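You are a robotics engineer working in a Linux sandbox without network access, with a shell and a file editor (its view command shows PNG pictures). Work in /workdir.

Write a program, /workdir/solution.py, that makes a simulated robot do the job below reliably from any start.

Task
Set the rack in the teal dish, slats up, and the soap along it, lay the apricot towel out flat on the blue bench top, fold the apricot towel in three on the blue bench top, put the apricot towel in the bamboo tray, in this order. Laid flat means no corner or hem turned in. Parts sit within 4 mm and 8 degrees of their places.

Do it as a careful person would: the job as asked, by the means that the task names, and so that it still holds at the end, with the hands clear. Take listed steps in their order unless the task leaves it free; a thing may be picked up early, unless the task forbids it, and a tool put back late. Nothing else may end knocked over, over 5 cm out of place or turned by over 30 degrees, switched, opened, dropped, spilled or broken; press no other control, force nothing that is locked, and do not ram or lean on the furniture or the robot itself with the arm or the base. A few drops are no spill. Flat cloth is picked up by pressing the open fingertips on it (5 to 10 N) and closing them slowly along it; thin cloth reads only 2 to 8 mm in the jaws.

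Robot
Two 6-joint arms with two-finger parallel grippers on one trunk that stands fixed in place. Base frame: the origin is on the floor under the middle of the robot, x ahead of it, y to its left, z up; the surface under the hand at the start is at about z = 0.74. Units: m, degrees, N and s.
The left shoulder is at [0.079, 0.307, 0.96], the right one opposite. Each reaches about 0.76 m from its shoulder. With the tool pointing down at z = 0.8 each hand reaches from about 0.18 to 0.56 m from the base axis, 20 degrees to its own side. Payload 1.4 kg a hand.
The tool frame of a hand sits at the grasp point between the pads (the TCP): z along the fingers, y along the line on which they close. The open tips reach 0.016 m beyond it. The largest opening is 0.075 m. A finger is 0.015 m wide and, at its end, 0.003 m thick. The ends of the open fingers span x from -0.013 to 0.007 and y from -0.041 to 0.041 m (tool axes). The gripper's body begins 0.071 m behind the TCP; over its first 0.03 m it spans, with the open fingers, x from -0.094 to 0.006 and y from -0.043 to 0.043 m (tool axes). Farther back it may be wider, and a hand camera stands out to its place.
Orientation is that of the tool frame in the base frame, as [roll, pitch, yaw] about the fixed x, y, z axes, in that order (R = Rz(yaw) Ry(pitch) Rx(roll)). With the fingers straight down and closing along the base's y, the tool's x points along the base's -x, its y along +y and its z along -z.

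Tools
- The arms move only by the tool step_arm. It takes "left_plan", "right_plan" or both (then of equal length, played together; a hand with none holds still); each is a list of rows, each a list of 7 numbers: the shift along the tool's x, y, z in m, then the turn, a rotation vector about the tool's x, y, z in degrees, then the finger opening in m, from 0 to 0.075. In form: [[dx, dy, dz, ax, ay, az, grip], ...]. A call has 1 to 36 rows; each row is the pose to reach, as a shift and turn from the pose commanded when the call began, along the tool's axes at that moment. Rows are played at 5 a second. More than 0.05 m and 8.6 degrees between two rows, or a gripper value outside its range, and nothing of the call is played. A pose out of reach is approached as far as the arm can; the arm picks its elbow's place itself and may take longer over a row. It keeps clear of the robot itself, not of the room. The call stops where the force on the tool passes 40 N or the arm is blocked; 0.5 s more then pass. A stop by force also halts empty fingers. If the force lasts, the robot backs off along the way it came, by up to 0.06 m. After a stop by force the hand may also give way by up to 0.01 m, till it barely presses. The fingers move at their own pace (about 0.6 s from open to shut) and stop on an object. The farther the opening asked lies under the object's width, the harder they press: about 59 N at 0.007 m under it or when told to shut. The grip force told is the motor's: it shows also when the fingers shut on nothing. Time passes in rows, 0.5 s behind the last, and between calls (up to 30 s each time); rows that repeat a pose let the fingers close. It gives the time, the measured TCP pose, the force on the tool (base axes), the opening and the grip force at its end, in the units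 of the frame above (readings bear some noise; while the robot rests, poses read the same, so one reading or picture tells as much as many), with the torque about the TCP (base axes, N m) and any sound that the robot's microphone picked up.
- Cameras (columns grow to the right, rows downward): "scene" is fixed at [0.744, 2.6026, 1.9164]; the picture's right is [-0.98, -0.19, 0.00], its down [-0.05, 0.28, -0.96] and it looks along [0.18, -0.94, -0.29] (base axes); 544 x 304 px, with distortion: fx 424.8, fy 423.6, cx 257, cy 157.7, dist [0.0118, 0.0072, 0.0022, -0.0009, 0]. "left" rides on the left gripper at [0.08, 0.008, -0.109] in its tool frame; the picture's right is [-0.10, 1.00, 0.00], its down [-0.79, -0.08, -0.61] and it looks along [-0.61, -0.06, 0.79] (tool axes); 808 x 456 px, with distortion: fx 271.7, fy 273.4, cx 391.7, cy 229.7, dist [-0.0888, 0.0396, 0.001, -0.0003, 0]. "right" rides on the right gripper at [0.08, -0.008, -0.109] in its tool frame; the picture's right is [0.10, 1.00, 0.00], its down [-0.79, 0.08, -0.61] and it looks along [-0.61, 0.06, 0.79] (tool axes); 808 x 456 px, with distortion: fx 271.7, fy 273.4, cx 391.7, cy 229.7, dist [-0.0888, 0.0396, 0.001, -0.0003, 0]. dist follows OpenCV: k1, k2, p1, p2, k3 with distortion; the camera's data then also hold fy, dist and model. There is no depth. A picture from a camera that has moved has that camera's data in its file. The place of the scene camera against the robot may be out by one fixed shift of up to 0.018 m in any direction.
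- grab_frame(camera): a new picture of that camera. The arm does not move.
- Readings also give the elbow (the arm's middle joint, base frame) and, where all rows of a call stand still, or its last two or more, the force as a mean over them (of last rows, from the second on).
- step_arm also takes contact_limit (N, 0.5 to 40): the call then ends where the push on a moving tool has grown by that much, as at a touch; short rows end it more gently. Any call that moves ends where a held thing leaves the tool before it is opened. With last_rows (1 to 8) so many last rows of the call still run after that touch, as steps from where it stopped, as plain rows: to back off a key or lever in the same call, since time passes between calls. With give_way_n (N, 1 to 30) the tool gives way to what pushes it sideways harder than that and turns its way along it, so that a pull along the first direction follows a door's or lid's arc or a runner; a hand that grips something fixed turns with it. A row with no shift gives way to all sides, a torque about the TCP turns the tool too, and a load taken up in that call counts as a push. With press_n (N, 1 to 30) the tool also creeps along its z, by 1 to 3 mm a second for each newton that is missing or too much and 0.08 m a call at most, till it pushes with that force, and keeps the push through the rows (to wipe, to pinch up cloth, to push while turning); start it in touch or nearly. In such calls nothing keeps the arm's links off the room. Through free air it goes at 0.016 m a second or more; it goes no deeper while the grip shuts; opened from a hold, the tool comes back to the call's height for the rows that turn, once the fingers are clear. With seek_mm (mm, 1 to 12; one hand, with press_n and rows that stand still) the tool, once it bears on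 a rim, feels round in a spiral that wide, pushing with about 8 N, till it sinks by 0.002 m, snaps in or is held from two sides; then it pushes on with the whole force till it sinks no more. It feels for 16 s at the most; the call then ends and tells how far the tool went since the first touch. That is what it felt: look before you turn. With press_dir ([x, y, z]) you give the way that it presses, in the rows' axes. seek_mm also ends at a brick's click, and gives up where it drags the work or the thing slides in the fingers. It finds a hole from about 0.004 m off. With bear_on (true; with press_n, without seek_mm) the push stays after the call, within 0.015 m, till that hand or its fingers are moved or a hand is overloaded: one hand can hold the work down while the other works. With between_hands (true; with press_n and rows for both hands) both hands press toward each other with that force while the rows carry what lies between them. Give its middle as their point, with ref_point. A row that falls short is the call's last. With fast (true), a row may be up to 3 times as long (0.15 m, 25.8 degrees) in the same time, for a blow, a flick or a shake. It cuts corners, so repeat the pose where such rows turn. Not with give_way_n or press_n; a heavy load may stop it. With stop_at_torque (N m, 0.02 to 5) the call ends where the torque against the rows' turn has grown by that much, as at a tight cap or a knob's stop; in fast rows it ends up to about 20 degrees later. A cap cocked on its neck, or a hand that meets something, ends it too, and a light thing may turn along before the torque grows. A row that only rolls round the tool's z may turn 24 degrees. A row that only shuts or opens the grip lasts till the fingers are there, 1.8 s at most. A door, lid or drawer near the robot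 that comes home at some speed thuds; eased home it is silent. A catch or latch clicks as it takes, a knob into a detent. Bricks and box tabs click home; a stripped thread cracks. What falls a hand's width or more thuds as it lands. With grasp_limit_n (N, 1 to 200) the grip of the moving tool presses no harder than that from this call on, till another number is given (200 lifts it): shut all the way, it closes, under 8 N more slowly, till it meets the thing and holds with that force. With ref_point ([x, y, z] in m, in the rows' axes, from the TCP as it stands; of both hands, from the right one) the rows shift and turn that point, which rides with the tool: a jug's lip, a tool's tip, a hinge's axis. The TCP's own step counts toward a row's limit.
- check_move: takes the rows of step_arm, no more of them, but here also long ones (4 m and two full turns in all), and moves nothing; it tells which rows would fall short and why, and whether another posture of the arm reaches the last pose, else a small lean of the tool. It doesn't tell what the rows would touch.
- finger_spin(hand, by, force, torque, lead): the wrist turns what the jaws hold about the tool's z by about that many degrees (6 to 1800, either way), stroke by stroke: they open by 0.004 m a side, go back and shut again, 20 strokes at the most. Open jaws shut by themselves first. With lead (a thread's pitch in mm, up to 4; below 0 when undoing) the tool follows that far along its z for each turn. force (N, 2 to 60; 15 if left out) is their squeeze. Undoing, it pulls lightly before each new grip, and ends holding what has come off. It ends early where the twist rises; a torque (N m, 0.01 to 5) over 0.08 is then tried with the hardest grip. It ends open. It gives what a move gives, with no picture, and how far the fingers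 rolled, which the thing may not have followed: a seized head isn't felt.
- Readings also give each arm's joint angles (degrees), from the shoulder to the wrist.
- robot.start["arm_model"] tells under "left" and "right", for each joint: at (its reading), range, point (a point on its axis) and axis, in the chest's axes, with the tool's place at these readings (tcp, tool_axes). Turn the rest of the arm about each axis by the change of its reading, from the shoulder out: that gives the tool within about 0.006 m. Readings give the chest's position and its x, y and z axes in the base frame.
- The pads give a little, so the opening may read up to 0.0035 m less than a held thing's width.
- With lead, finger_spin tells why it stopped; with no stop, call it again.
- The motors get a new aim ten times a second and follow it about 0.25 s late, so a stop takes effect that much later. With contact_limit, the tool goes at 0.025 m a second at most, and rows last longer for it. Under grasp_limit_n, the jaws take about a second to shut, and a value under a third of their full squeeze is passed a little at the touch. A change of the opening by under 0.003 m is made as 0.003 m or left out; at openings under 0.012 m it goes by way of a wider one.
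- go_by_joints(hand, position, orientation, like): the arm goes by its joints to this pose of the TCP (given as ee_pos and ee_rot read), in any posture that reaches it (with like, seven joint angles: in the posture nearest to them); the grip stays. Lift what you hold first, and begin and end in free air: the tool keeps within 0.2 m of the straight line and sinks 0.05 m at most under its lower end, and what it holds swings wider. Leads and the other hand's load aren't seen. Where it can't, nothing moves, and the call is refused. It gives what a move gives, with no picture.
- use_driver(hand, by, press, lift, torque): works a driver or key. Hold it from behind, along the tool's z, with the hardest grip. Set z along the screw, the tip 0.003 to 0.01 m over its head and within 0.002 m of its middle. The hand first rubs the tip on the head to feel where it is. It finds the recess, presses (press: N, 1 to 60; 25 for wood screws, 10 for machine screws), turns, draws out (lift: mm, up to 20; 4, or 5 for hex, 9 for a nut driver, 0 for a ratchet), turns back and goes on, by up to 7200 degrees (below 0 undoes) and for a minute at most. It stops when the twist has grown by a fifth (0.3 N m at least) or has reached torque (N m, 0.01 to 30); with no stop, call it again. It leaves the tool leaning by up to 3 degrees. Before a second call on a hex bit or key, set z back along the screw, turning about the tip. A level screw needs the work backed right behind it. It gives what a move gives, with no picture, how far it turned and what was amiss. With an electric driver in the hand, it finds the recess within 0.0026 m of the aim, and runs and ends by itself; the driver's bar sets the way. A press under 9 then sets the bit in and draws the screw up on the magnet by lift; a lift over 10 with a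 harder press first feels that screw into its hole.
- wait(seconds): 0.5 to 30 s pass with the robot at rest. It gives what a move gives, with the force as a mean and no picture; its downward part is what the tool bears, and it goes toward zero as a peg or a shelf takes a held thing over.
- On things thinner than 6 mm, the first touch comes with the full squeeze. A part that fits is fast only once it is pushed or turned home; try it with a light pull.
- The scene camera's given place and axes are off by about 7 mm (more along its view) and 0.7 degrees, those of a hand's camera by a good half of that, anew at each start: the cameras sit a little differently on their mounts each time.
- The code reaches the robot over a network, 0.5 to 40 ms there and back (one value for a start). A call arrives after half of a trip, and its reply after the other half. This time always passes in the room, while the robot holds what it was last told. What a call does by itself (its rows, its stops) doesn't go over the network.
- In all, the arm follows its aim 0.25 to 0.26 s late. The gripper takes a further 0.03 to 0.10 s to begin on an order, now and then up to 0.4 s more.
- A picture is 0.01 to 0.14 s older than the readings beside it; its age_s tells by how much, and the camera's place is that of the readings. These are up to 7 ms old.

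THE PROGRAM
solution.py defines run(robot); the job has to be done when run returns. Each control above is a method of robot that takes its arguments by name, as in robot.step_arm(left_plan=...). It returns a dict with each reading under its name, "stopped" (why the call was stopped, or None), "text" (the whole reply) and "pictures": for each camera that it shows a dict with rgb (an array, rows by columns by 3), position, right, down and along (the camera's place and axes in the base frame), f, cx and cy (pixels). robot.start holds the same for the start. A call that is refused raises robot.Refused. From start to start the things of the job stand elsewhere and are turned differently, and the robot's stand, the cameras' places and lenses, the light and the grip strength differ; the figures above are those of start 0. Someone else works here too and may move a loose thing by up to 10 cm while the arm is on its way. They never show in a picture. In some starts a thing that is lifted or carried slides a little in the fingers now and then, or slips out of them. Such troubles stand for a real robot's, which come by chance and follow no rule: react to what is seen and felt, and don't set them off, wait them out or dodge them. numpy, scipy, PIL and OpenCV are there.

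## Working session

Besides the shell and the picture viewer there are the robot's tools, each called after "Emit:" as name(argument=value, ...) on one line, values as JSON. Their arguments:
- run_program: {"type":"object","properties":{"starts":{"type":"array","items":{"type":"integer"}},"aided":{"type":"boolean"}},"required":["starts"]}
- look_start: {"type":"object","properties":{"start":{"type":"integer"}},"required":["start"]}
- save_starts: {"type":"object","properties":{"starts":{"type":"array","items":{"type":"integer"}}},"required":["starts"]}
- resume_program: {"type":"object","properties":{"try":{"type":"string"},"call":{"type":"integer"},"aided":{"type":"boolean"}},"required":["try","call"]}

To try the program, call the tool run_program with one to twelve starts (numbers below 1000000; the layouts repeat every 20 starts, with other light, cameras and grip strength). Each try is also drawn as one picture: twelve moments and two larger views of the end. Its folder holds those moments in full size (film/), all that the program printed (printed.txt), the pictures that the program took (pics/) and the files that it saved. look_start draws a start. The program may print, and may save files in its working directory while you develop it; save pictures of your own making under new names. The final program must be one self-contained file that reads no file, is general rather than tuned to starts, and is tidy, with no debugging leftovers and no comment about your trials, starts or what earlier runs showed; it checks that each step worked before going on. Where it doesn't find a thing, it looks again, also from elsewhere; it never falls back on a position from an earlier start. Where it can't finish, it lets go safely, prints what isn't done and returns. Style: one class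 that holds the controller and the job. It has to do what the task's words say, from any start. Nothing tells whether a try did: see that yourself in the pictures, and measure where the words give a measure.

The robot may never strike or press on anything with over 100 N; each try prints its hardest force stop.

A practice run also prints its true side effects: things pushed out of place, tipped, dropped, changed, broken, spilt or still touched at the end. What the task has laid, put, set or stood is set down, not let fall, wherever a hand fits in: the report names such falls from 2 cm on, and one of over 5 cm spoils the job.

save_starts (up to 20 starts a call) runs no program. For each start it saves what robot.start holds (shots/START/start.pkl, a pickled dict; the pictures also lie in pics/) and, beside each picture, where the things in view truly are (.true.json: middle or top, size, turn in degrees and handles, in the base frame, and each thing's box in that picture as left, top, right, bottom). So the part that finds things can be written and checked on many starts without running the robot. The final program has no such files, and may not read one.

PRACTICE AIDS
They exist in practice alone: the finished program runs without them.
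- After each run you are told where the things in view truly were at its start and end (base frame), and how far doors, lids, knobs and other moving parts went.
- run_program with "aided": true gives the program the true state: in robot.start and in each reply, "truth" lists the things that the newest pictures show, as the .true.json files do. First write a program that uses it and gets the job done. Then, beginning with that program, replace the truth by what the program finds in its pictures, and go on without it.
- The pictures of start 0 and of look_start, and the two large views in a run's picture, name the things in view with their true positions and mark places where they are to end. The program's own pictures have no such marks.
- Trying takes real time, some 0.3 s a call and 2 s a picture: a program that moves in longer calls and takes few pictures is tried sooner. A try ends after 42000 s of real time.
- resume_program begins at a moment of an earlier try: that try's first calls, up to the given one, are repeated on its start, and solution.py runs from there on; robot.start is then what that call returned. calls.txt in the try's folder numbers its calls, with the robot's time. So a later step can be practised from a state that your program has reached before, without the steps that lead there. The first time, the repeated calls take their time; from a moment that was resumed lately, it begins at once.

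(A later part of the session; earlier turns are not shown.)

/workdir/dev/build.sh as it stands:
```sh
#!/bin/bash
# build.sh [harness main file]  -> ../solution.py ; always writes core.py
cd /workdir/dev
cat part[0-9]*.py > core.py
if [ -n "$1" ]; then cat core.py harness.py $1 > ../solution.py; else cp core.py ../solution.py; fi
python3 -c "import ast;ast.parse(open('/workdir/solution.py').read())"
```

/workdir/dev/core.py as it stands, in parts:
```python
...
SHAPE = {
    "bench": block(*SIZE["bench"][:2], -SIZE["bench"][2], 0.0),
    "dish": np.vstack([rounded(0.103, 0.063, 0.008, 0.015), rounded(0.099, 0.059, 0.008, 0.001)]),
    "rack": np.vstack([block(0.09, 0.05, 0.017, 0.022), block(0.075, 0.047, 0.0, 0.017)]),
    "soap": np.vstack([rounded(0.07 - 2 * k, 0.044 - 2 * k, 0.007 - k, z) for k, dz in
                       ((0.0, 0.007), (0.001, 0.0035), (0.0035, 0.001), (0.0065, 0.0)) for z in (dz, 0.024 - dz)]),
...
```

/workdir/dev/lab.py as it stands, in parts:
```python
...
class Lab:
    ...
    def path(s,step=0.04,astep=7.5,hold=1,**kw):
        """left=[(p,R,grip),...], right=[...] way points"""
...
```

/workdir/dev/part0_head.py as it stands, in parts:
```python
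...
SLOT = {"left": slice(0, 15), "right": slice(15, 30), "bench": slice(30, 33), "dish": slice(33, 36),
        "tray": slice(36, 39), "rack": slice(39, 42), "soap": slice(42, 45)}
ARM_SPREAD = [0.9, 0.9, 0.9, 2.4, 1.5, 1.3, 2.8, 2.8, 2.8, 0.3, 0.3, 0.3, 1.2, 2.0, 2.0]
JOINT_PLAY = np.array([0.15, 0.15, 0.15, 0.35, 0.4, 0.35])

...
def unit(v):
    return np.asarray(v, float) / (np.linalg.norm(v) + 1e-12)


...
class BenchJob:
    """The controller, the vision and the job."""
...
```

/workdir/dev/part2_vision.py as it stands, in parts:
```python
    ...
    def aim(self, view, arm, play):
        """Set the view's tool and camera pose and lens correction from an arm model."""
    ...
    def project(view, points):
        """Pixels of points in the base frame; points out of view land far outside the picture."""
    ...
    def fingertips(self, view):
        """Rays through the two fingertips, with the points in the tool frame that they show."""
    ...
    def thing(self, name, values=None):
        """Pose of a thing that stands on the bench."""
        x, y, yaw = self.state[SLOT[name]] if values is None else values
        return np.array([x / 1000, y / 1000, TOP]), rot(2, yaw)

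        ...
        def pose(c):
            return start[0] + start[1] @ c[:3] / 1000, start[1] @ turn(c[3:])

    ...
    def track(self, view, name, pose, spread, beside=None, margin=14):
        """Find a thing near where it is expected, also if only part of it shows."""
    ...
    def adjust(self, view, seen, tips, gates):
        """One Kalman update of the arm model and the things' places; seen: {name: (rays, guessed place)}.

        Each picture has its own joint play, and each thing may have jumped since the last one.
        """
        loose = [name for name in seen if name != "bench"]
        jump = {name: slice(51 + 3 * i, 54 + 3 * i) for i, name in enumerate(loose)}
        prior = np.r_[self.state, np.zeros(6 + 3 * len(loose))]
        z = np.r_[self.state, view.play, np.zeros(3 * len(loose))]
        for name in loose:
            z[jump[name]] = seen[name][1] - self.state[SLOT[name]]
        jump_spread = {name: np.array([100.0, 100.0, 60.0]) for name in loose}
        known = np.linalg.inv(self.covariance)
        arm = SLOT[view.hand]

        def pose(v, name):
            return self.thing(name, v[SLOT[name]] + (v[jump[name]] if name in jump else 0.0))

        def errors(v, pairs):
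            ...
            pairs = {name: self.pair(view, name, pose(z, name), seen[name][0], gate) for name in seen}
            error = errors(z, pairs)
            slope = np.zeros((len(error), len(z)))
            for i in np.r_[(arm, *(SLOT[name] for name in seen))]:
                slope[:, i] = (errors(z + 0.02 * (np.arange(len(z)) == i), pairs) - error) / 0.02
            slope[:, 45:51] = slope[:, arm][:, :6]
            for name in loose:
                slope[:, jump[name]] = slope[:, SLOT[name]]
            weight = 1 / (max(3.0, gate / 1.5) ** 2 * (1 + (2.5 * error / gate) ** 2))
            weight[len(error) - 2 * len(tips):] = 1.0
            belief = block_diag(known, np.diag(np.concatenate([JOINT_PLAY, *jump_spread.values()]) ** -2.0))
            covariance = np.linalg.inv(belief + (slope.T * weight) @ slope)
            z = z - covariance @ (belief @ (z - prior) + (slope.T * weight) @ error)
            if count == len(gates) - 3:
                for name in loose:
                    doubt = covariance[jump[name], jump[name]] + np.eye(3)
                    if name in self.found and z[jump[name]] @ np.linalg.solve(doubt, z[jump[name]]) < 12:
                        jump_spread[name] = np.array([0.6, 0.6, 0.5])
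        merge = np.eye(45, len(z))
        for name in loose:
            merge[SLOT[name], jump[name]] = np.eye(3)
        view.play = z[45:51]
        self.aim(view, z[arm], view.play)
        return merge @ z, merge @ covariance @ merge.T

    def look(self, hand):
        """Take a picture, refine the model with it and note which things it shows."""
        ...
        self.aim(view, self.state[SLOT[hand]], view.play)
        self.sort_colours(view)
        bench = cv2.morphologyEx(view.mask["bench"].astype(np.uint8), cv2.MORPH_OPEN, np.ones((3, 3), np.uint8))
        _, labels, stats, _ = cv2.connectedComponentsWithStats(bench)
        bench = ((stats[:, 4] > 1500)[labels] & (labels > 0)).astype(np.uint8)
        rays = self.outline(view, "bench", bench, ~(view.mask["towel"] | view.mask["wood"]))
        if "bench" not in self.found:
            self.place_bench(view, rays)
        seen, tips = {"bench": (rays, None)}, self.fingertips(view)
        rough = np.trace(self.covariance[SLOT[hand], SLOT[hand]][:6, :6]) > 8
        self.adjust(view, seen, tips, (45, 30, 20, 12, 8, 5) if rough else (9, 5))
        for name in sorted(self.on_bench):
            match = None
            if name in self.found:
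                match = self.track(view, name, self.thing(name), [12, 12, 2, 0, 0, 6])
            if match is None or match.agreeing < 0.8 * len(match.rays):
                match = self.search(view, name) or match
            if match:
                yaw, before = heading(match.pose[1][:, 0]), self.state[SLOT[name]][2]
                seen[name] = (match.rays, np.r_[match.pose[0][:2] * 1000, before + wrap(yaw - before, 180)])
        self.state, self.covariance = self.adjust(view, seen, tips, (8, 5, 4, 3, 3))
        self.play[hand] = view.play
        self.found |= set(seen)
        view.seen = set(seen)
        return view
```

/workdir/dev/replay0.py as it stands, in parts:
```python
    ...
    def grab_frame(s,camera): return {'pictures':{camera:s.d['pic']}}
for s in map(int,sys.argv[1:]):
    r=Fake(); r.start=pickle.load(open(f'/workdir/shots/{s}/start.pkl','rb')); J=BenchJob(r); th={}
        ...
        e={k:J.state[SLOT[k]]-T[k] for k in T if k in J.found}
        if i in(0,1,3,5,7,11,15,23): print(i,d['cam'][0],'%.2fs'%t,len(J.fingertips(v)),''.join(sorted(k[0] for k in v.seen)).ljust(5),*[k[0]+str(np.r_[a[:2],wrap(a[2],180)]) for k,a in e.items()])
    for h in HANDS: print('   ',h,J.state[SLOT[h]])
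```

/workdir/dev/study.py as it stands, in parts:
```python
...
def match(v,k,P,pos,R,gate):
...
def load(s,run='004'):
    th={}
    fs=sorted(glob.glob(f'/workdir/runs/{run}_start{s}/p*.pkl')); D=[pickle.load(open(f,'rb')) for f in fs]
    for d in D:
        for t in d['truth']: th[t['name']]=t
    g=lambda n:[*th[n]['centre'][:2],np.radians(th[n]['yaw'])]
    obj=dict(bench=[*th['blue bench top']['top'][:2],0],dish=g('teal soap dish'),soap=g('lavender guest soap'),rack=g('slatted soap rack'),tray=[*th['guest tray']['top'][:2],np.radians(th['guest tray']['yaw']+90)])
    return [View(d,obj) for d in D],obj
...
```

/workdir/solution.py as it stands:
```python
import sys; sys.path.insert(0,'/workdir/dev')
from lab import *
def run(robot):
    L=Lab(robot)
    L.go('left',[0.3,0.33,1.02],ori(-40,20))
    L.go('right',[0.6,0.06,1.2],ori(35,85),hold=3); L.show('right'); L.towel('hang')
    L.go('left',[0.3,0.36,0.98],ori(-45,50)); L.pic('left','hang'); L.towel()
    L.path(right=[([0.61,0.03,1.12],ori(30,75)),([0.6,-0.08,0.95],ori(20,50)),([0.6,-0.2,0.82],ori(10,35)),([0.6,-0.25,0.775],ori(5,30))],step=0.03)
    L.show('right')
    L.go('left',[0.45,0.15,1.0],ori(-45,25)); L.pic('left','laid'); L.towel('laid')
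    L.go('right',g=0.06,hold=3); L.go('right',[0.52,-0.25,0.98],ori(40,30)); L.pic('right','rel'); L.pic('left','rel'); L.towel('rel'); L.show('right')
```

View /tmp/z.png

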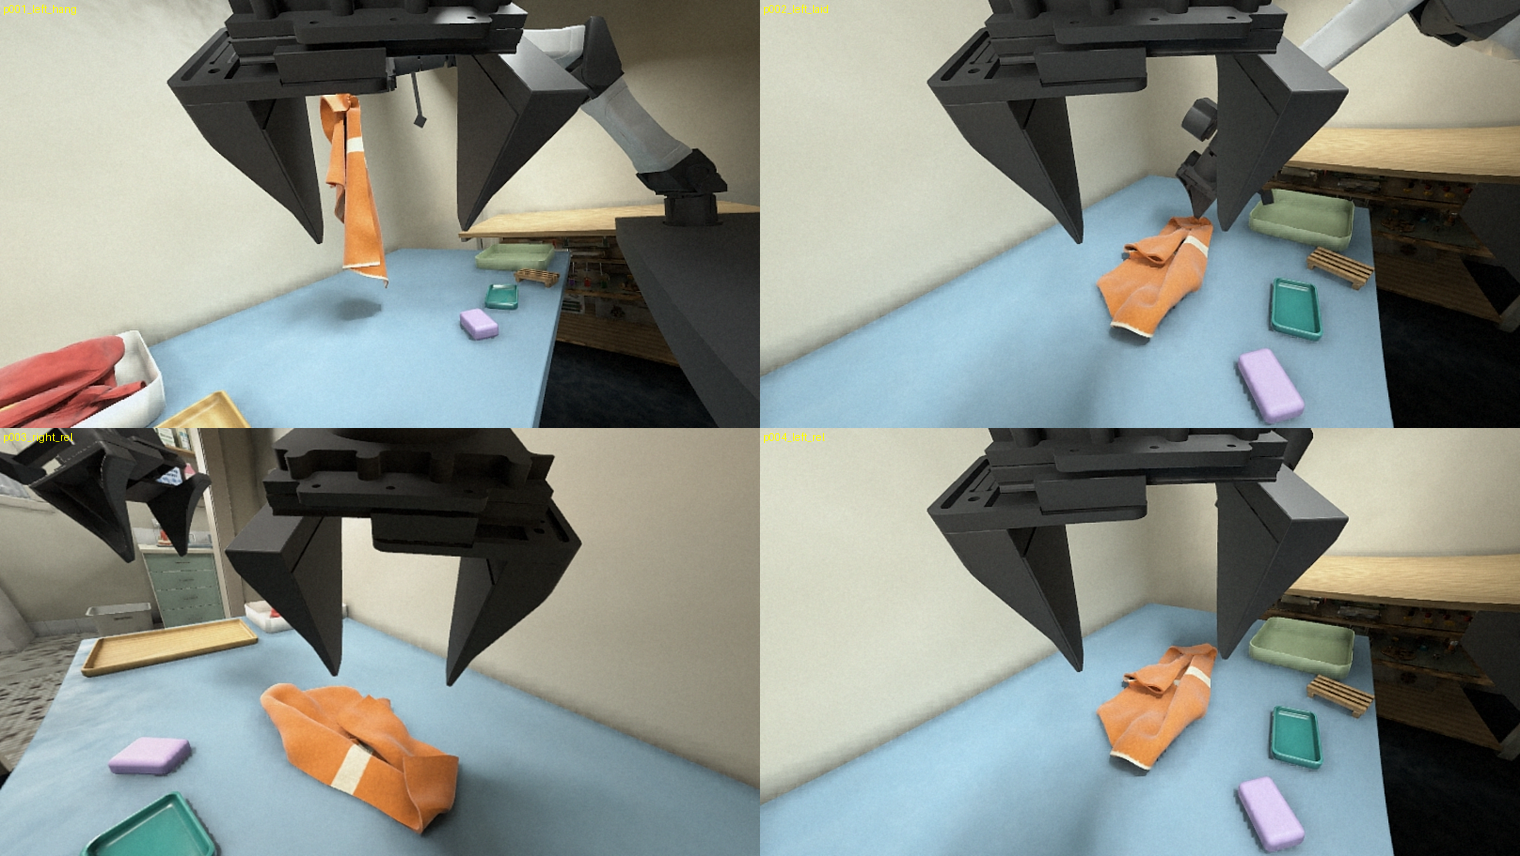

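```bash
cd /workdir/dev; ./build.sh; python3 replay0.py 3 9 11 12 | cut -c1-190
```

```text
0 l 0.38s 1 bdst  b[-5.7 -1.7  0.1] d[-1.6 -6.2  0.2] s[-1. -7. -0.] t[-2.  -7.   0.6]
1 r 0.27s 1 bdrst b[-5.2 -0.6 -0. ] d[-1.9 -2.3  0.1] s[-0.9 -3.7 -0.1] r[-1.4 -0.6 -0.4] t[-0.8  6.8  0.4]
3 r 0.13s 2 bdrst b[-7.  -2.2 -0.2] d[-3.8 -1.6 -0. ] s[-2.5 -2.4 -0.3] r[-3.  -0.2 -0.4] t[-2.9  2.1 -0.5]
5 r 0.13s 2 bdrst b[-7.4 -3.  -0.2] d[-3.9 -1.9 -0.1] s[-3.2 -1.7 -0.3] r[-3.8 -1.5 -0.5] t[-2.9  2.3 -0.4]
7 r 0.11s 1 bdrs  b[-8.1 -3.6 -0.2] d[-4.3 -1.8 -0.1] s[-4.3 -1.  -0.2] r[-4.6 -1.5 -0.5] t[-3.5 -0.5  0.4]
11 r 0.18s 0 bdrst b[-8.8 -4.8 -0.2] d[-4.6 -1.7  0. ] s[-4.  -0.7 -0.5] r[-5.1 -1.  -0.2] t[-3.5 -0.2  0.2]
15 r 0.14s 1 bdrs  b[-8.6 -5.2 -0.3] d[-4.6 -2.   0.1] s[-3.7 -1.4 -0.7] r[-4.8 -1.8 -0.5] t[-3.  -2.2  0.3]
23 r 0.12s 0 bdrs  b[-7.6 -4.9 -0.3] d[-5.4 -2.2 -0. ] s[-4.4 -1.4 -0.5] r[-5.4 -0.8  0. ] t[-3.5 -3.6  0.2]
    left [-0.2  0.3 -0.1  0.6 -1.5 -2.8  1.7  4.7 -0.1 -0.2 -0.2 -0.   0.3  0.4  1.2]
    right [-0.5  0.2  0.1  1.5 -0.2 -0.5 -3.5 -3.9 -1.3 -0.1  0.2 -0.  -0.2 -0.2  1. ]
0 l 0.37s 1 bdst  b[-14.9   0.1  -0.1] d[-11.5  -5.7  -0.3] s[-11.3  -3.2  -0.5] t[-33.2  -0.5   0.2]
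1 r 0.24s 1 bdrst b[-5.1  2.2  0.1] d[-2.3  1.6 -0.2] s[14.5 12.  14.7] r[-0.9  1.8  0.5] t[-5.   5.8 17.2]
3 r 0.20s 2 bdrst b[-0.   0.6  0.4] d[ 2.3 -1.   0.1] s[1.9 0.  0.1] r[ 4.5 -0.3  0.6] t[-3.3 -0.9  0.6]
5 r 0.19s 2 bdrst b[-1.9  0.3  0.5] d[ 2.8 -1.7  0.2] s[ 1.7  1.  -0.2] r[ 3.6 -1.   0.6] t[-4.3  1.2  1. ]
7 r 0.17s 1 bdrs  b[-5.4  4.2  0.7] d[-0.2  0.7  0.5] s[-1.8  2.9  0.1] r[2.2 0.9 0.9] t[-7.3  4.2  1.3]
11 r 0.21s 0 bdrst b[-6.8  5.9  0.8] d[-1.9  3.1  0.4] s[-3.4  3.   0.3] r[1.2 2.8 1.3] t[-9.6 19.3  1.5]
15 r 0.18s 1 bdrs  b[-6.3  6.5  0.8] d[-1.5  3.1  0.3] s[-2.7  3.8  0.3] r[0.9 3.5 1.3] t[-10.5   3.6   1.2]
23 r 0.19s 0 bdrst b[-5.5 10.7  1. ] d[-0.9  4.3  0.7] s[-2.8  4.5  0.6] r[1.8 5.  1.4] t[-5.9 17.8 -0.7]
    left [-1.6  0.5 -0.   2.  -0.7  1.6  0.4 -4.2  1.5  0.2 -0.   0.2  0.1  2.1  0.5]
    right [ 0.5 -0.8  1.1 -2.1 -0.8  0.3  2.9  0.5 -4.1  0.1  0.1 -0.   0.6 -1.5  1.6]
0 l 0.34s 1 bdrst b[-6.3 16.3 -0.1] d[-5.6 -4.5 -0.9] s[-18.    3.1   3.5] r[-4.6 -4.9 -1. ] t[-42.4   7.8   1.1]
1 r 0.18s 0 bdrs  b[-6.7 10.  -0.1] d[-4.  14.9 -0.8] s[-2.9 21.8  0.2] r[-5.   9.8  0.2] t[-44.9   3.    0.9]
3 r 0.18s 0 bdrst b[-8.6  4.  -0.1] d[-6.3 -1.2 -1.1] s[-6.1  1.3 -0.4] r[-7.3 -3.1  0.7] t[-6.2 30.5  0.5]
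5 r 0.15s 2 bdr   b[-10.6   1.6   0.3] d[-6.4  2.6  0.1] s[-7.2  2.6  0.6] r[-3.9 -0.7  1.2] t[-10.9  28.8   0.9]
7 r 0.14s 0 bdr   b[-14.4   2.7   0.6] d[-9.5  5.7  0.4] s[-10.7   4.9   0.9] r[-6.5  2.6  1.4] t[-17.   29.7   1.2]
11 r 0.17s 0 bdrs  b[-14.6   3.1   0.8] d[-8.3  4.   0.3] s[-9.7  5.   1.2] r[-4.9  3.2  0.5] t[-18.6  28.7   1.4]
15 r 0.14s 2 bdt   b[-13.9   3.4   0.8] d[-7.4  2.   0.2] s[-8.7  2.9  1.1] r[-4.6  1.9  0.9] t[-18.4  12.6   2.8]
23 r 0.12s 1 bdrst b[-13.4   5.4   1. ] d[-8.4  2.9  0.7] s[-10.2   3.1   1.4] r[-4.7  3.3  0.9] t[-18.3  11.2   2. ]
    left [-1.5  1.  -1.   3.5 -1.4  1.5 -2.6 -2.6  5.   0.1 -0.1 -0.2  0.9  0.3  1.1]
    right [ 1.8 -0.7  1.  -1.4  2.  -1.  -5.4 -0.5 -0.3 -0.3 -0.2 -0.4  0.8 -1.4  0.5]
0 l 0.34s 2 bdrst b[7.7 3.6 0. ] d[26.1 -9.3  0.1] s[ 31.8 -17.3  29.5] r[-303.  146.   63.] t[12.6 -1.4  0.1]
1 r 0.24s 1 bdrst b[-0.4  5.5 -0.2] d[ 5.   7.7 -0.3] s[14.8 -6.8 -1.9] r[ 5.3  5.6 -0.5] t[21.4 38.6  0.5]
3 r 0.18s 2 bdrst b[-0.9 -2.7 -0.2] d[ 3.5 -0.3  0.1] s[ 5.  -0.5 -0.3] r[ 4.4 -0.5 -0.5] t[ 3.9 11.6  0.5]
5 r 0.18s 2 bdrst b[ 0.  -3.  -0.2] d[ 4.1 -1.2  0.3] s[ 5.5 -0.6 -0.5] r[ 4.1 -1.3 -0.5] t[ 4.6 10.6  0.4]
7 r 0.16s 1 bdrs  b[ 2.5 -6.6 -0.5] d[ 5.6 -4.1  0. ] s[ 7.9 -3.3 -0.8] r[ 5.  -3.4 -0.9] t[9.1 7.4 0.1]
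11 r 0.19s 0 bdrst b[  8.7 -18.6  -1.3] d[ 10.6 -10.9  -1.3] s[14.  -9.5 -1.6] r[  8.3 -10.8  -1.6] t[20.9  0.7 -1.7]
15 r 0.17s 1 bdrs  b[  6.5 -17.3  -1.2] d[ 7.4 -8.8 -0.9] s[11.1 -7.6 -1.4] r[ 5.9 -7.6 -1.5] t[ 18.3 -16.4  -1.4]
23 r 0.17s 1 bdrs  b[  7.8 -18.2  -1.5] d[ 7.1 -9.8 -1.5] s[11.4 -8.3 -1.8] r[ 4.1 -8.5 -2. ] t[ 20.3 -13.5  -1.3]
    left [ 1.4 -0.  -1.2 -2.2 -1.1 -2.4  2.1  2.3 -0.7 -0.6  0.6 -0.6 -1.4 -0.   0.2]
    right [-1.9  0.6 -0.8  1.2  1.  -0.6  1.5 -0.7 -0.   0.1 -0.  -0.  -0.4 -0.2 -0.6]
```

```bash
cd /workdir/dev; cat > overlay.py <<'E'
import numpy as np, cv2
from core import *
def draw(J,v,extra=None):
    im=v.picture['rgb'].copy(); K=2; im=cv2.resize(im,None,fx=K,fy=K,interpolation=cv2.INTER_CUBIC)
    P=lambda pts:((J.project(v,pts)+.5)*K-.5)
    for n,(rays,_) in getattr(v,'evidence',{}).items():
        if len(rays):
            for p in P(v.place+(rays*v.scale+v.shift)@v.axes.T): cv2.circle(im,tuple(np.clip(p,-999,3000).round().astype(int).tolist()),1,(255,0,0),-1)
    for n in J.found:
        if n not in SHAPE or (n!='bench' and n not in J.on_bench): continue
        p,R=J.thing(n); S=SHAPE[n]@R.T+p
        if n=='bench':
            for a,b in((1,3),(3,7),(7,5),(5,1)):
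                q=P(S[a]+(S[b]-S[a])*np.linspace(0,1,60)[:,None]); cv2.polylines(im,[(q.clip(-3000,5000)*16).astype(np.int32)],False,(255,255,0),1,cv2.LINE_AA,4)
        else:
            h=cv2.convexHull((P(S).clip(-3000,5000)*16).astype(np.int32)); cv2.polylines(im,[h],True,(0,255,0) if n in v.seen else (0,0,255),1,cv2.LINE_AA,4)
    for ray,pt in J.fingertips(v): cv2.circle(im,tuple(P(v.place+(ray*v.scale+v.shift)@v.axes.T)[0].round().astype(int).tolist()),3,(255,0,255),-1)
    return im[::-1,::-1]
def sheet(ims,cols=2,w=800,f='/tmp/z.png'):
    ims=[cv2.resize(np.ascontiguousarray(i),(w,int(w*i.shape[0]/i.shape[1])),interpolation=cv2.INTER_AREA) for i in ims]
    while len(ims)%cols: ims.append(ims[0]*0)
    cv2.imwrite(f,np.vstack([np.hstack(ims[i:i+cols]) for i in range(0,len(ims),cols)])[...,::-1])
E
python3 - <<'E'
import re
s=open('/workdir/dev/part2_vision.py').read()
s=s.replace("        view.seen = set(seen)\n","        view.seen, view.evidence = set(seen), seen\n")
open('/workdir/dev/part2_vision.py','w').write(s)
s=open('/workdir/dev/replay0.py').read()
s=s.replace("for s in map(int,sys.argv[1:]):","import overlay,os\nSHOW=eval(os.environ.get('SHOW','[]')); ims=[]\nfor s in map(int,sys.argv[1:]):")
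s=s.replace("        e={k:","        if (s,i) in SHOW: ims.append(overlay.draw(J,v))\n        e={k:")
s+="\nif ims: overlay.sheet(ims,2,900)\n"
open('/workdir/dev/replay0.py','w').write(s)
E
./build.sh; SHOW="[(11,0),(11,3),(12,0),(12,8),(12,10),(12,11)]" python3 replay0.py 11 12 >/dev/null
```

```text
(no output)
```

View /tmp/z.png

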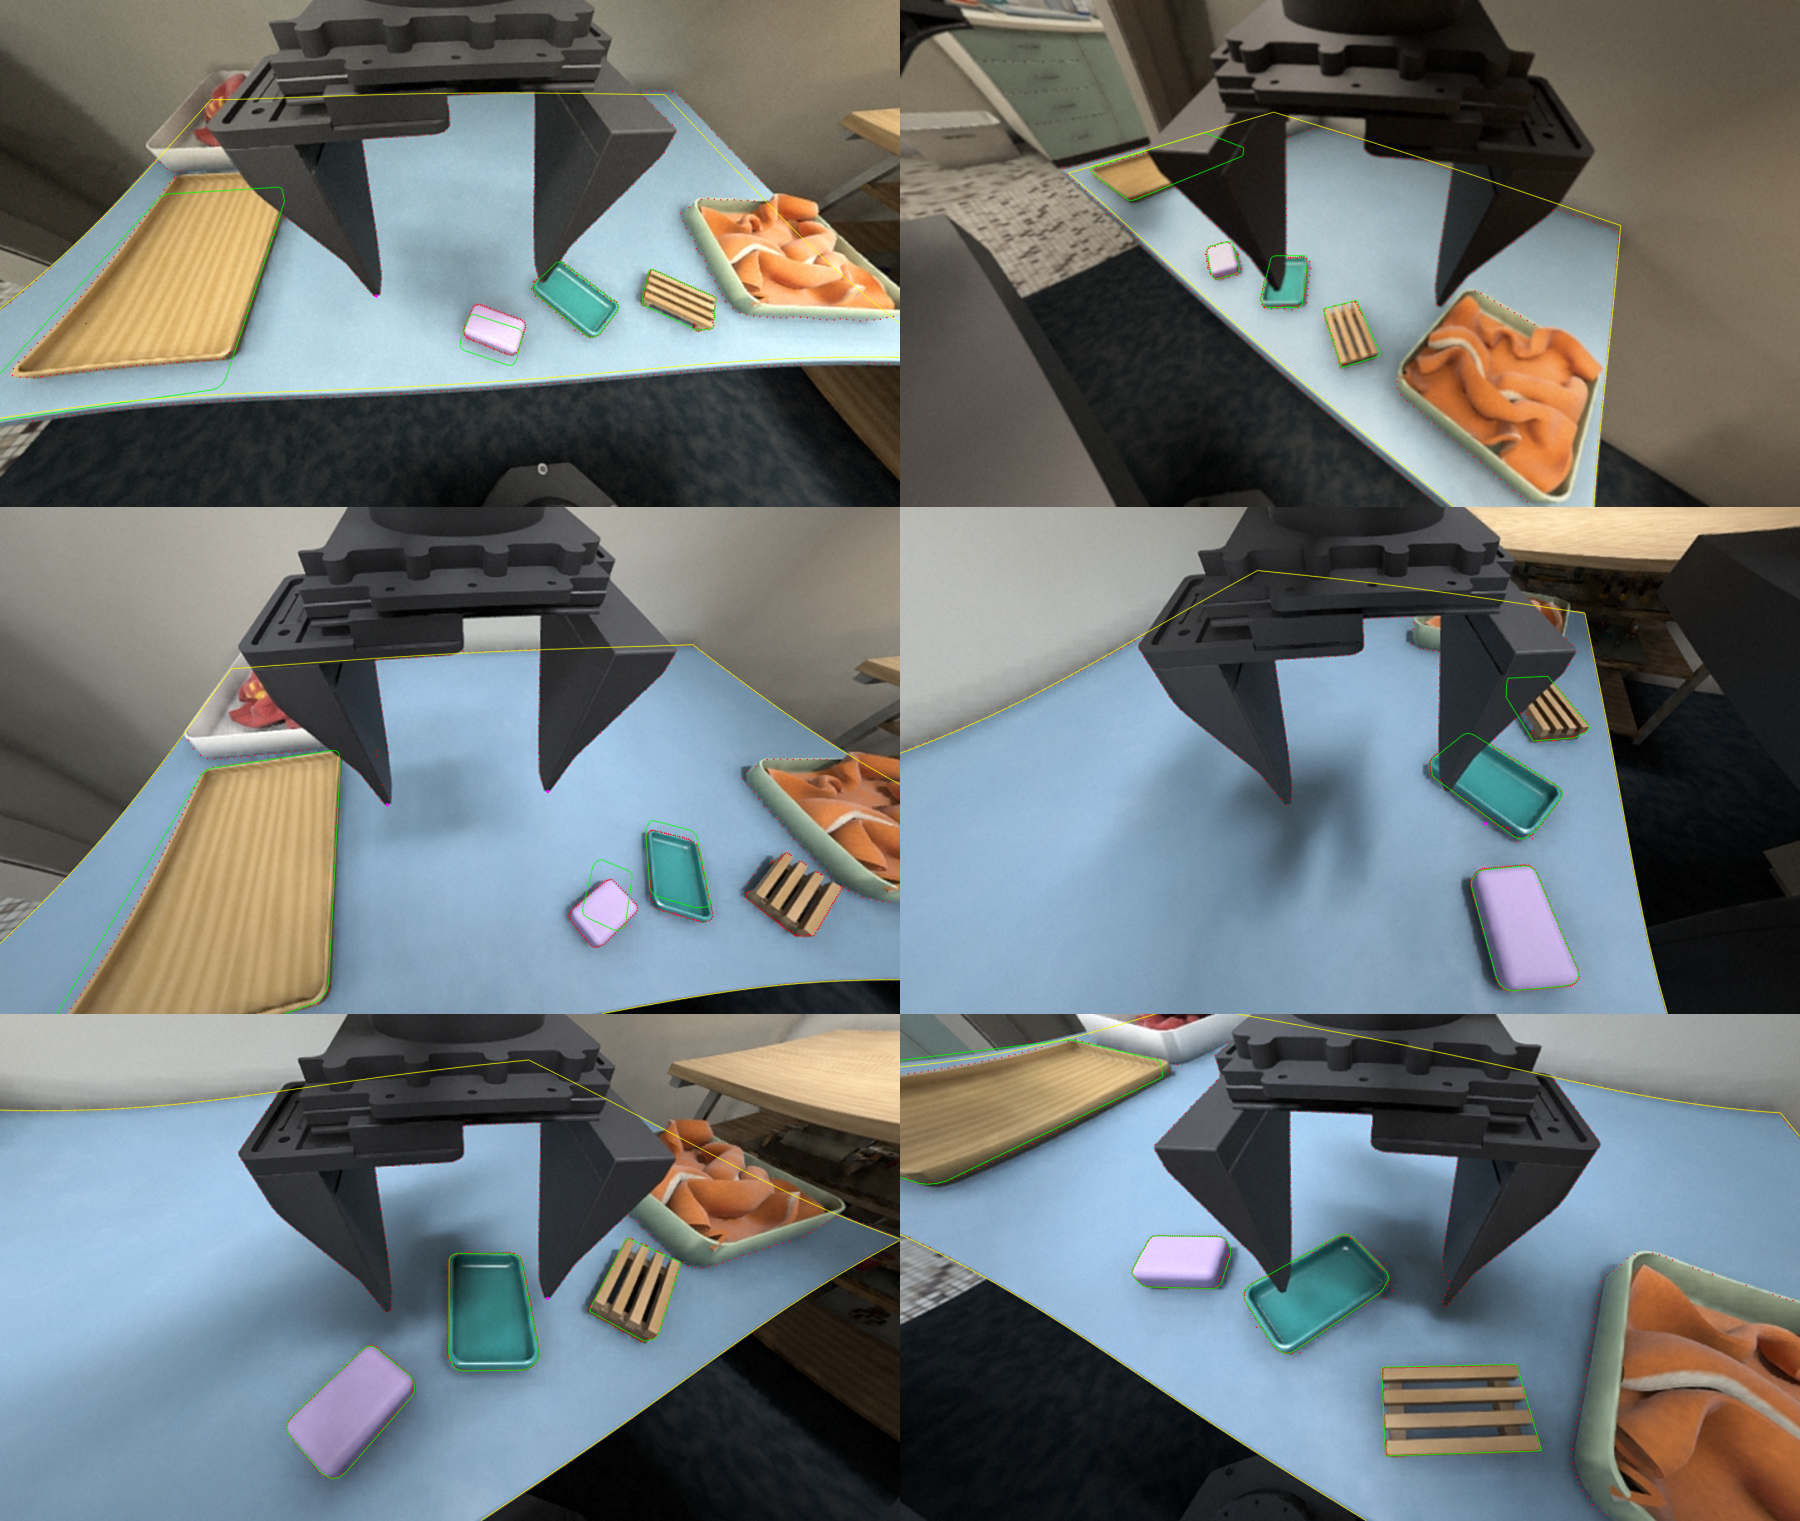

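```bash
cd /workdir/dev; python3 - <<'E'
s=open('part2_vision.py').read()
s=s.replace('''        z = np.r_[self.state, view.play, np.zeros(3 * len(loose))]
        for name in loose:
            z[jump[name]] = seen[name][1] - self.state[SLOT[name]]''','''        z = np.r_[view.state, view.play, np.zeros(3 * len(loose))]
        for name in loose:
            z[jump[name]] = seen[name][1] - z[SLOT[name]]''')
s=s.replace('''            weight = 1 / (max(3.0, gate / 1.5) ** 2 * (1 + (2.5 * error / gate) ** 2))
            weight[len(error) - 2 * len(tips):] = 1.0
''','''            noise = np.concatenate([np.full(len(pairs[name][0]), max(EDGE_NOISE[name], gate / 1.5)) for name in seen])
            weight = np.r_[noise ** -2.0 / (1 + (2.5 * error[:len(noise)] / gate) ** 2), np.ones(2 * len(tips))]
''')
s=s.replace('''        view.play = z[45:51]
        self.aim(view, z[arm], view.play)
        return merge @ z, merge @ covariance @ merge.T''','''        view.state, view.play = merge @ z, z[45:51]
        self.aim(view, z[arm], view.play)
        return merge @ covariance @ merge.T''')
s=s.replace('''        seen, tips = {"bench": (rays, None)}, self.fingertips(view)
''','''        seen, tips, view.state = {"bench": (rays, None)}, self.fingertips(view), self.state
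        joints = np.arange(6) + SLOT[hand].start
        self.covariance[joints, joints] += (0.3 * JOINT_PLAY) ** 2
''')
s=s.replace('''        rough = np.trace(self.covariance[SLOT[hand], SLOT[hand]][:6, :6]) > 8
        self.adjust(view, seen, tips, (45, 30, 20, 12, 8, 5) if rough else (9, 5))''','''        rough = self.covariance[joints, joints].sum() > 5
        self.adjust(view, seen, tips, (45, 45, 30, 20, 12, 8, 5) if rough else (14, 9, 5))''')
s=s.replace("match = self.track(view, name, self.thing(name), [12, 12, 2, 0, 0, 6])","match = self.track(view, name, self.thing(name, view.state[SLOT[name]]), [12, 12, 2, 0, 0, 6])")
s=s.replace('''            if match:
                yaw, before''','''            if match and unit(view.place - match.pose[0])[2] > 0.5:
                yaw, before''')
s=s.replace('''        self.state, self.covariance = self.adjust(view, seen, tips, (8, 5, 4, 3, 3))
        self.play[hand] = view.play''','''        self.covariance = self.adjust(view, seen, tips, (10, 6, 4, 3, 3))
        self.state, self.play[hand] = view.state, view.play''')
open('part2_vision.py','w').write(s)
s=open('part0_head.py').read()
s=s.replace("JOINT_PLAY =",'EDGE_NOISE = {"bench": 7.0, "tray": 7.0, "dish": 3.5, "rack": 3.5, "soap": 3.5}  # px\nJOINT_PLAY =')
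open('part0_head.py','w').write(s)
s=open('replay0.py').read()
s=s.replace("(0,1,3,5,7,11,15,23)","(0,1,3,7,11,23)")
open('replay0.py','w').write(s)
E
./build.sh;python3 replay0.py 3 9 11 12 | cut -c1-190
cat > /tmp/t.py <<'E'
import sys; sys.path.insert(0,'/workdir/dev')
import glob,pickle
from core import *
class Fake:
    def grab_frame(s,camera): return {'pictures':{camera:s.d['pic']}}
ims=[]
for s in (3,9,11,12):
    r=Fake(); r.start=pickle.load(open(f'/workdir/shots/{s}/start.pkl','rb')); J=BenchJob(r)
    row=[]
    for f in [sorted(glob.glob(f'/workdir/runs/004_start{s}/p*.pkl'))[i] for i in (0,2,8,9,14,16,21)]:
        r.d=d=pickle.load(open(f,'rb')); J.reading.update(d); v=J.look(d['cam']); F=J.fingertips(v)
        for side in(-1,1):
            u,w=J.project(v,v.tool[0]+v.tool[1]@[0.006,side*0.0392,0.016])[0].round().astype(int)
            p=cv2.resize(d['pic']['rgb'][w-28:w+36,u-30:u+30],None,fx=2,fy=2)
            if any(np.sign(x[1][1])==side for x in F): p[:8,:8]=(255,0,0)
            row.append(p)
    ims.append(np.hstack(row))
cv2.imwrite('/tmp/z.png',np.vstack(ims)[...,::-1])
E
python3 /tmp/t.py
```

```text
0 l 0.28s 1 bdst  b[-6.2 -1.3  0.1] d[-1.9 -6.4  0.4] s[-1.6 -7.1  0.1] t[-3.  -6.7  0.6]
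1 r 0.19s 1 bdrs  b[-5.5 -3.5  0. ] d[-2.  -3.   0.2] s[-1.1 -4.4 -0.1] r[-1.4 -1.8 -0.4] t[-1.4 -6.1  0.5]
3 r 0.13s 2 bdrs  b[-7.9 -3.4 -0. ] d[-4.2 -2.   0.1] s[-3.  -2.8 -0.3] r[-3.2 -1.3 -0.3] t[-3.6 -3.6  0.8]
7 r 0.12s 1 bdrs  b[-8.7 -2.9 -0. ] d[-4.3 -2.   0. ] s[-4.5 -1.4 -0.1] r[-4.2 -1.7 -0.3] t[-4.3 -2.2  0.5]
11 r 0.12s 0 bdrs  b[-9.9 -4.  -0.1] d[-5.4 -2.1  0.2] s[-5.1 -1.1 -0.4] r[-5.5 -1.6 -0.1] t[-4.9 -1.4  0.5]
23 r 0.13s 0 bdrs  b[-8.3 -5.3 -0.2] d[-4.9 -1.8  0. ] s[-4.2 -1.3 -0.5] r[-4.9 -1.4 -0.4] t[-3.9 -2.3  0.5]
    left [-0.3  0.3 -0.1  0.6 -1.6 -2.8  1.4  4.5 -0.1 -0.2 -0.2 -0.   0.4  0.8  1.1]
    right [-0.6  0.5 -0.3  1.7 -0.2 -0.5 -3.6 -4.  -0.9 -0.2  0.2 -0.   0.1 -0.1  1. ]
0 l 0.27s 1 bdst  b[-16.1   0.8  -0.1] d[-12.7  -5.9  -0.4] s[-12.4  -3.4  -0.5] t[-13.6  -3.1   0.2]
1 r 0.17s 1 bdrs  b[-8.3  1.8  0.1] d[-5.4  1.4 -0.2] s[-5.   2.2 -0.7] r[-4.2  1.4  0.5] t[-7.3 -0.2  0.4]
3 r 0.13s 2 bdrst b[-2.  -2.6  0.2] d[ 0.5 -1.3 -0. ] s[ 0.6 -0.5 -0.4] r[ 2.4 -1.1  0.4] t[-3.1 -2.9  0.5]
7 r 0.12s 1 bdrs  b[-5.1  1.2  0.4] d[-0.8  0.3  0.2] s[-1.7  1.6 -0.3] r[1.1 0.4 0.6] t[-6.   1.3  1. ]
11 r 0.13s 0 bdrs  b[-6.2  3.9  0.5] d[-1.8  2.2  0.2] s[-2.7  2.2 -0. ] r[0.8 1.8 1. ] t[-7.6  3.2  1.1]
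23 r 0.12s 0 bdrs  b[-5.5  8.2  0.8] d[-1.   3.   0.4] s[-2.4  3.2  0.4] r[1.5 3.5 1.3] t[-8.7  4.8  1.6]
    left [-1.5  0.6 -0.3  2.1 -0.8  1.7  0.5 -4.4  1.2  0.1  0.   0.2 -0.1  2.1 -0.1]
    right [ 0.4 -0.9  0.9 -1.7 -0.7  0.5  2.5  0.1 -3.9 -0.   0.2 -0.   0.8 -1.1  0.7]
0 l 0.26s 1 bdrst b[-5.7 15.1 -0.1] d[-5.2 -4.2 -0.9] s[-4.5 -2.6  0.1] r[-4.3 -4.4 -0.9] t[-4.4  7.8  0.8]
1 r 0.16s 0 bdrs  b[-1.2 -1.8 -0.1] d[-0.9 -4.4 -0.8] s[-0.3 -3.1  0.7] r[-0.3 -5.1 -0.3] t[-0.8  0.1  0.7]
3 r 0.15s 0 bdrs  b[-4.9 -5.1 -0. ] d[-3.3 -4.  -0.7] s[-3.4 -2.4  0.3] r[-2.7 -4.8 -0.1] t[-4.8 -1.   0.6]
7 r 0.12s 0 bdr   b[-8.8 -5.5  0.3] d[-5.6 -0.8 -0. ] s[-6.8 -0.6  0.8] r[-2.9 -3.2  0.6] t[-10.6  -0.1   0.7]
11 r 0.12s 0 bdrs  b[-11.   -2.2   0.5] d[-5.7  1.1  0.1] s[-7.1  2.2  1. ] r[-2.6  0.1  0.4] t[-13.8   3.4   0.5]
23 r 0.14s 1 bdrs  b[-11.5   1.6   0.9] d[-6.2  2.6  0.6] s[-7.7  2.9  1.3] r[-2.5  2.7  0.8] t[-16.1   6.3   0.7]
    left [-1.5  1.  -1.   3.4 -1.6  1.4 -1.4 -2.9  4.   0.  -0.1 -0.1 -0.1  0.9  1.3]
    right [ 1.5 -0.4  0.5 -1.1  2.  -1.1 -5.3 -0.8  0.3 -0.3 -0.1 -0.4  1.2 -1.2  1.5]
0 l 0.28s 2 bdrst b[4.2 2.7 0. ] d[ 9.3 -4.9  0.9] s[ 9.9 -4.6 -0. ] r[ 9.9 -3.4 -0.4] t[ 6.4 -1.7  0.1]
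1 r 0.16s 1 bdrs  b[ 2.1  0.  -0. ] d[ 6.8 -2.3  0.5] s[ 8.1 -2.2 -0.5] r[ 7.4 -1.4 -0.6] t[ 6.2 -1.5 -0.2]
3 r 0.20s 2 bdrs  b[ 2.7 -3.9 -0.2] d[ 7.2 -3.3  0.2] s[ 8.9 -3.2 -0.5] r[ 7.5 -3.  -0.8] t[ 7.5 -4.1 -0.4]
7 r 0.20s 1 bdrs  b[ 3.2 -5.7 -0.3] d[ 7.  -5.2  0.2] s[ 9.1 -4.3 -0.8] r[ 6.4 -4.7 -0.9] t[ 9.8 -4.6 -0.8]
11 r 0.19s 0 bdrs  b[  8.1 -19.8  -1. ] d[ 10.6 -11.4  -1. ] s[13.5 -9.9 -1.4] r[  8.7 -11.5  -1.4] t[ 20.5 -16.1  -1.9]
23 r 0.19s 1 bdrs  b[  8.7 -21.3  -1.4] d[  8.9 -10.3  -1.6] s[12.7 -8.5 -1.8] r[ 6.1 -9.6 -2.1] t[ 21.  -15.   -1.3]
    left [ 1.4 -0.2 -1.2 -2.1 -1.2 -2.4  3.1  3.  -2.2 -0.5  0.4 -0.7 -2.8 -0.1  0.6]
    right [-2.1  0.9 -1.3  1.5  1.  -0.7  1.6 -0.6  0.1  0.1 -0.  -0.  -0.3 -0.3 -0.3]
```

View /tmp/z.png

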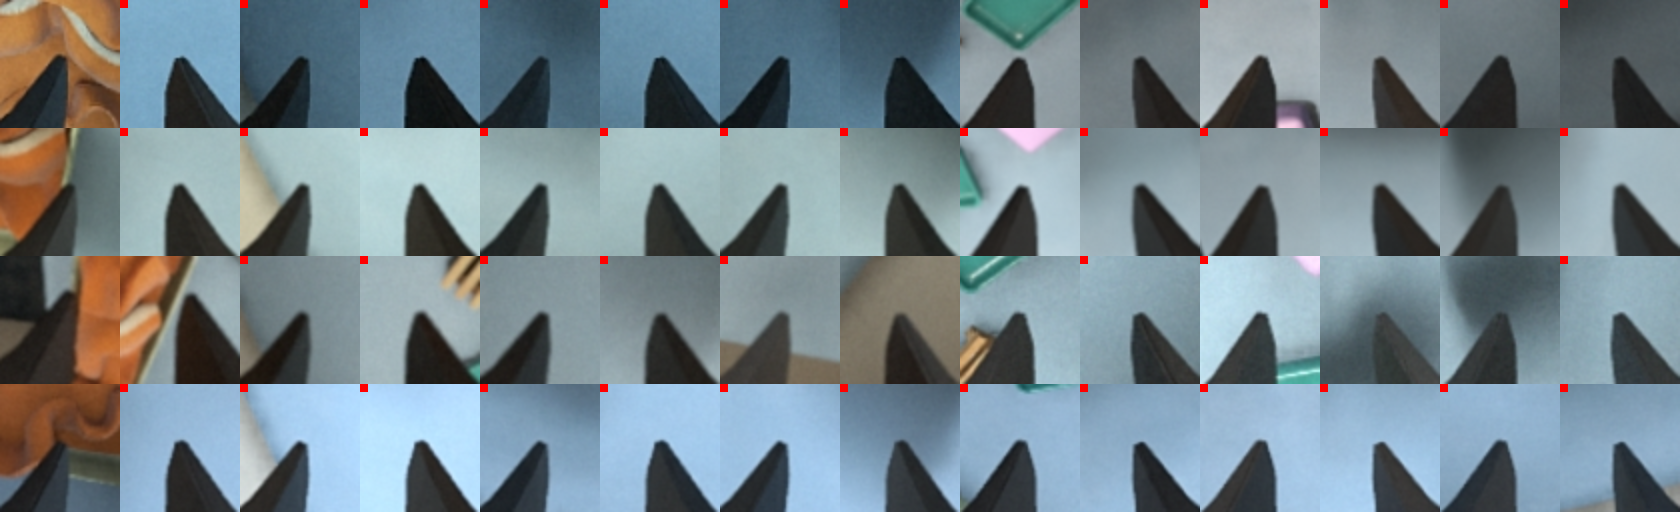

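```bash
cd /workdir/dev; cat > replay1.py <<'E'
import sys,glob,pickle,time,numpy as np
import core
from core import *
np.set_printoptions(precision=1,suppress=True,linewidth=200)
class Fake:
    def grab_frame(s,camera): return {'pictures':{camera:s.d['pic']}}
def one(s,by):
    r=Fake(); r.start=pickle.load(open(f'/workdir/shots/{s}/start.pkl','rb')); J=BenchJob(r); th={}
    J.covariance[32,32]=by**2
    D=[pickle.load(open(f,'rb')) for f in sorted(glob.glob(f'/workdir/runs/004_start{s}/p*.pkl'))]
    for d in D:
        for t in d['truth']: th[t['name']]=t
    g=lambda n:[*np.array(th[n]['centre'][:2])*1e3,th[n]['yaw']]
    T=dict(dish=g('teal soap dish'),soap=g('lavender guest soap'),rack=g('slatted soap rack'),tray=[*np.array(th['guest tray']['top'][:2])*1e3,th['guest tray']['yaw']+90])
    R=[d for d in D if d['cam']=='right'];L=[d for d in D if d['cam']=='left']; E=[];P=[]
    for i,d in enumerate([x for p in zip(L,R) for x in p]):
        r.d=d; J.reading.update(d); v=J.look(d['cam']); P.append(v.play)
        if i>=5: E.append([np.linalg.norm((J.state[SLOT[k]]-T[k])[:2]) for k in T])
    return np.mean(E,0),np.max(E,0),np.std(P,0),J.state[[12,27]]
J0=core.JOINT_PLAY.copy()
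for by,pl,en in((.05,1,7),(.05,2,7),(.05,2,14),(.3,2,14),(.05,3,20)):
    core.JOINT_PLAY[:]=J0*pl; core.EDGE_NOISE['bench']=en
    print(by,pl,en)
    for s in(3,9,11,12):
        a=one(s,by); print('   ',s,a[0],a[1],(a[2]*100).round(),a[3])
E
python3 replay1.py
```

```text
0.05 1 7
    3 [5.2 4.8 4.8 5.3] [5.7 5.5 5.6 5.8] [ 3.  4.  3. 13. 12.  8.] [ 0.5 -0. ]
    9 [2.7 2.8 1.7 5.1] [3.4 3.6 2.4 6.2] [ 5.  6.  4. 17. 22. 11.] [-0.6  1.2]
    11 [5.6 5.8 4.1 8.8] [ 7.1  8.1  6.6 10. ] [ 5.  6.  4. 14. 20. 11.] [-0.5  1.7]
    12 [13.8 12.3 11.7 14.9] [26.8 15.5 15.3 18.9] [ 6.  8.  5. 23. 24. 13.] [-2.3 -1.2]
0.05 2 7
    3 [5.2 4.9 4.8 5.4] [6.1 5.8 5.9 5.9] [ 7.  7.  5. 16. 16. 13.] [ 0.4 -0.1]
    9 [2.1 2.2 1.1 4.1] [2.6 2.8 2.2 4.6] [10. 10.  6. 24. 28. 16.] [-0.9  1. ]
    11 [5.1 5.1 3.8 8.3] [6.2 6.8 6.  9.5] [10. 11.  5. 19. 28. 19.] [-0.6  1.2]
    12 [14.7 12.6 12.3 15.4] [28.8 16.4 16.5 19. ] [12. 18. 10. 37. 31. 20.] [-3.6 -1.1]
0.05 2 14
    3 [6.6 6.3 6.2 6.3] [7.4 7.1 7.3 6.9] [ 5.  7.  5. 15. 15. 13.] [ 0.6 -0. ]
    9 [2.1 2.3 1.1 4.5] [4.7 4.2 3.8 5.7] [ 8.  8.  5. 21. 25. 14.] [-0.7  1. ]
    11 [2.6 2.6 2.3 6.6] [4.1 4.  5.3 9.3] [ 8. 11.  6. 19. 27. 18.] [-0.6  0.8]
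    12 [10.6 11.6 10.1 16.9] [16.8 16.5 16.3 21.2] [10. 15.  9. 31. 29. 34.] [-5.5 -0.2]
0.3 2 14
    3 [6.8 6.2 6.5 5.9] [7.4 7.  7.5 6.6] [ 5.  7.  5. 15. 15. 13.] [0.6 0. ]
    9 [1.8 2.7 1.6 6.3] [4.1 4.  3.  7.6] [ 7.  9.  5. 20. 23. 13.] [-0.5  0.8]
    11 [2.9 3.3 2.3 8.7] [ 4.7  5.3  5.3 13.2] [ 7. 11.  6. 19. 26. 17.] [-0.5  0.7]
    12 [11.  12.4  9.8 20.3] [16.8 16.9 15.8 24.3] [10. 15.  9. 29. 28. 31.] [-5.6  0. ]
0.05 3 20
    3 [7.5 7.2 7.1 7.2] [8.1 7.8 8.1 8.1] [ 8. 10.  7. 18. 21. 17.] [ 0.6 -0. ]
    9 [2.8 2.9 1.7 5.1] [6.7 5.9 5.7 7.2] [11. 11.  6. 24. 27. 19.] [-0.7  0.8]
    11 [2.6 2.4 2.4 8.2] [ 4.   4.1  5.2 11.9] [11. 14.  7. 21. 35. 27.] [-0.6  0.5]
    12 [11.2 12.4 10.8 17.4] [16.3 16.6 16.2 22.1] [14. 20. 12. 34. 37. 35.] [-7.3  0.3]
```

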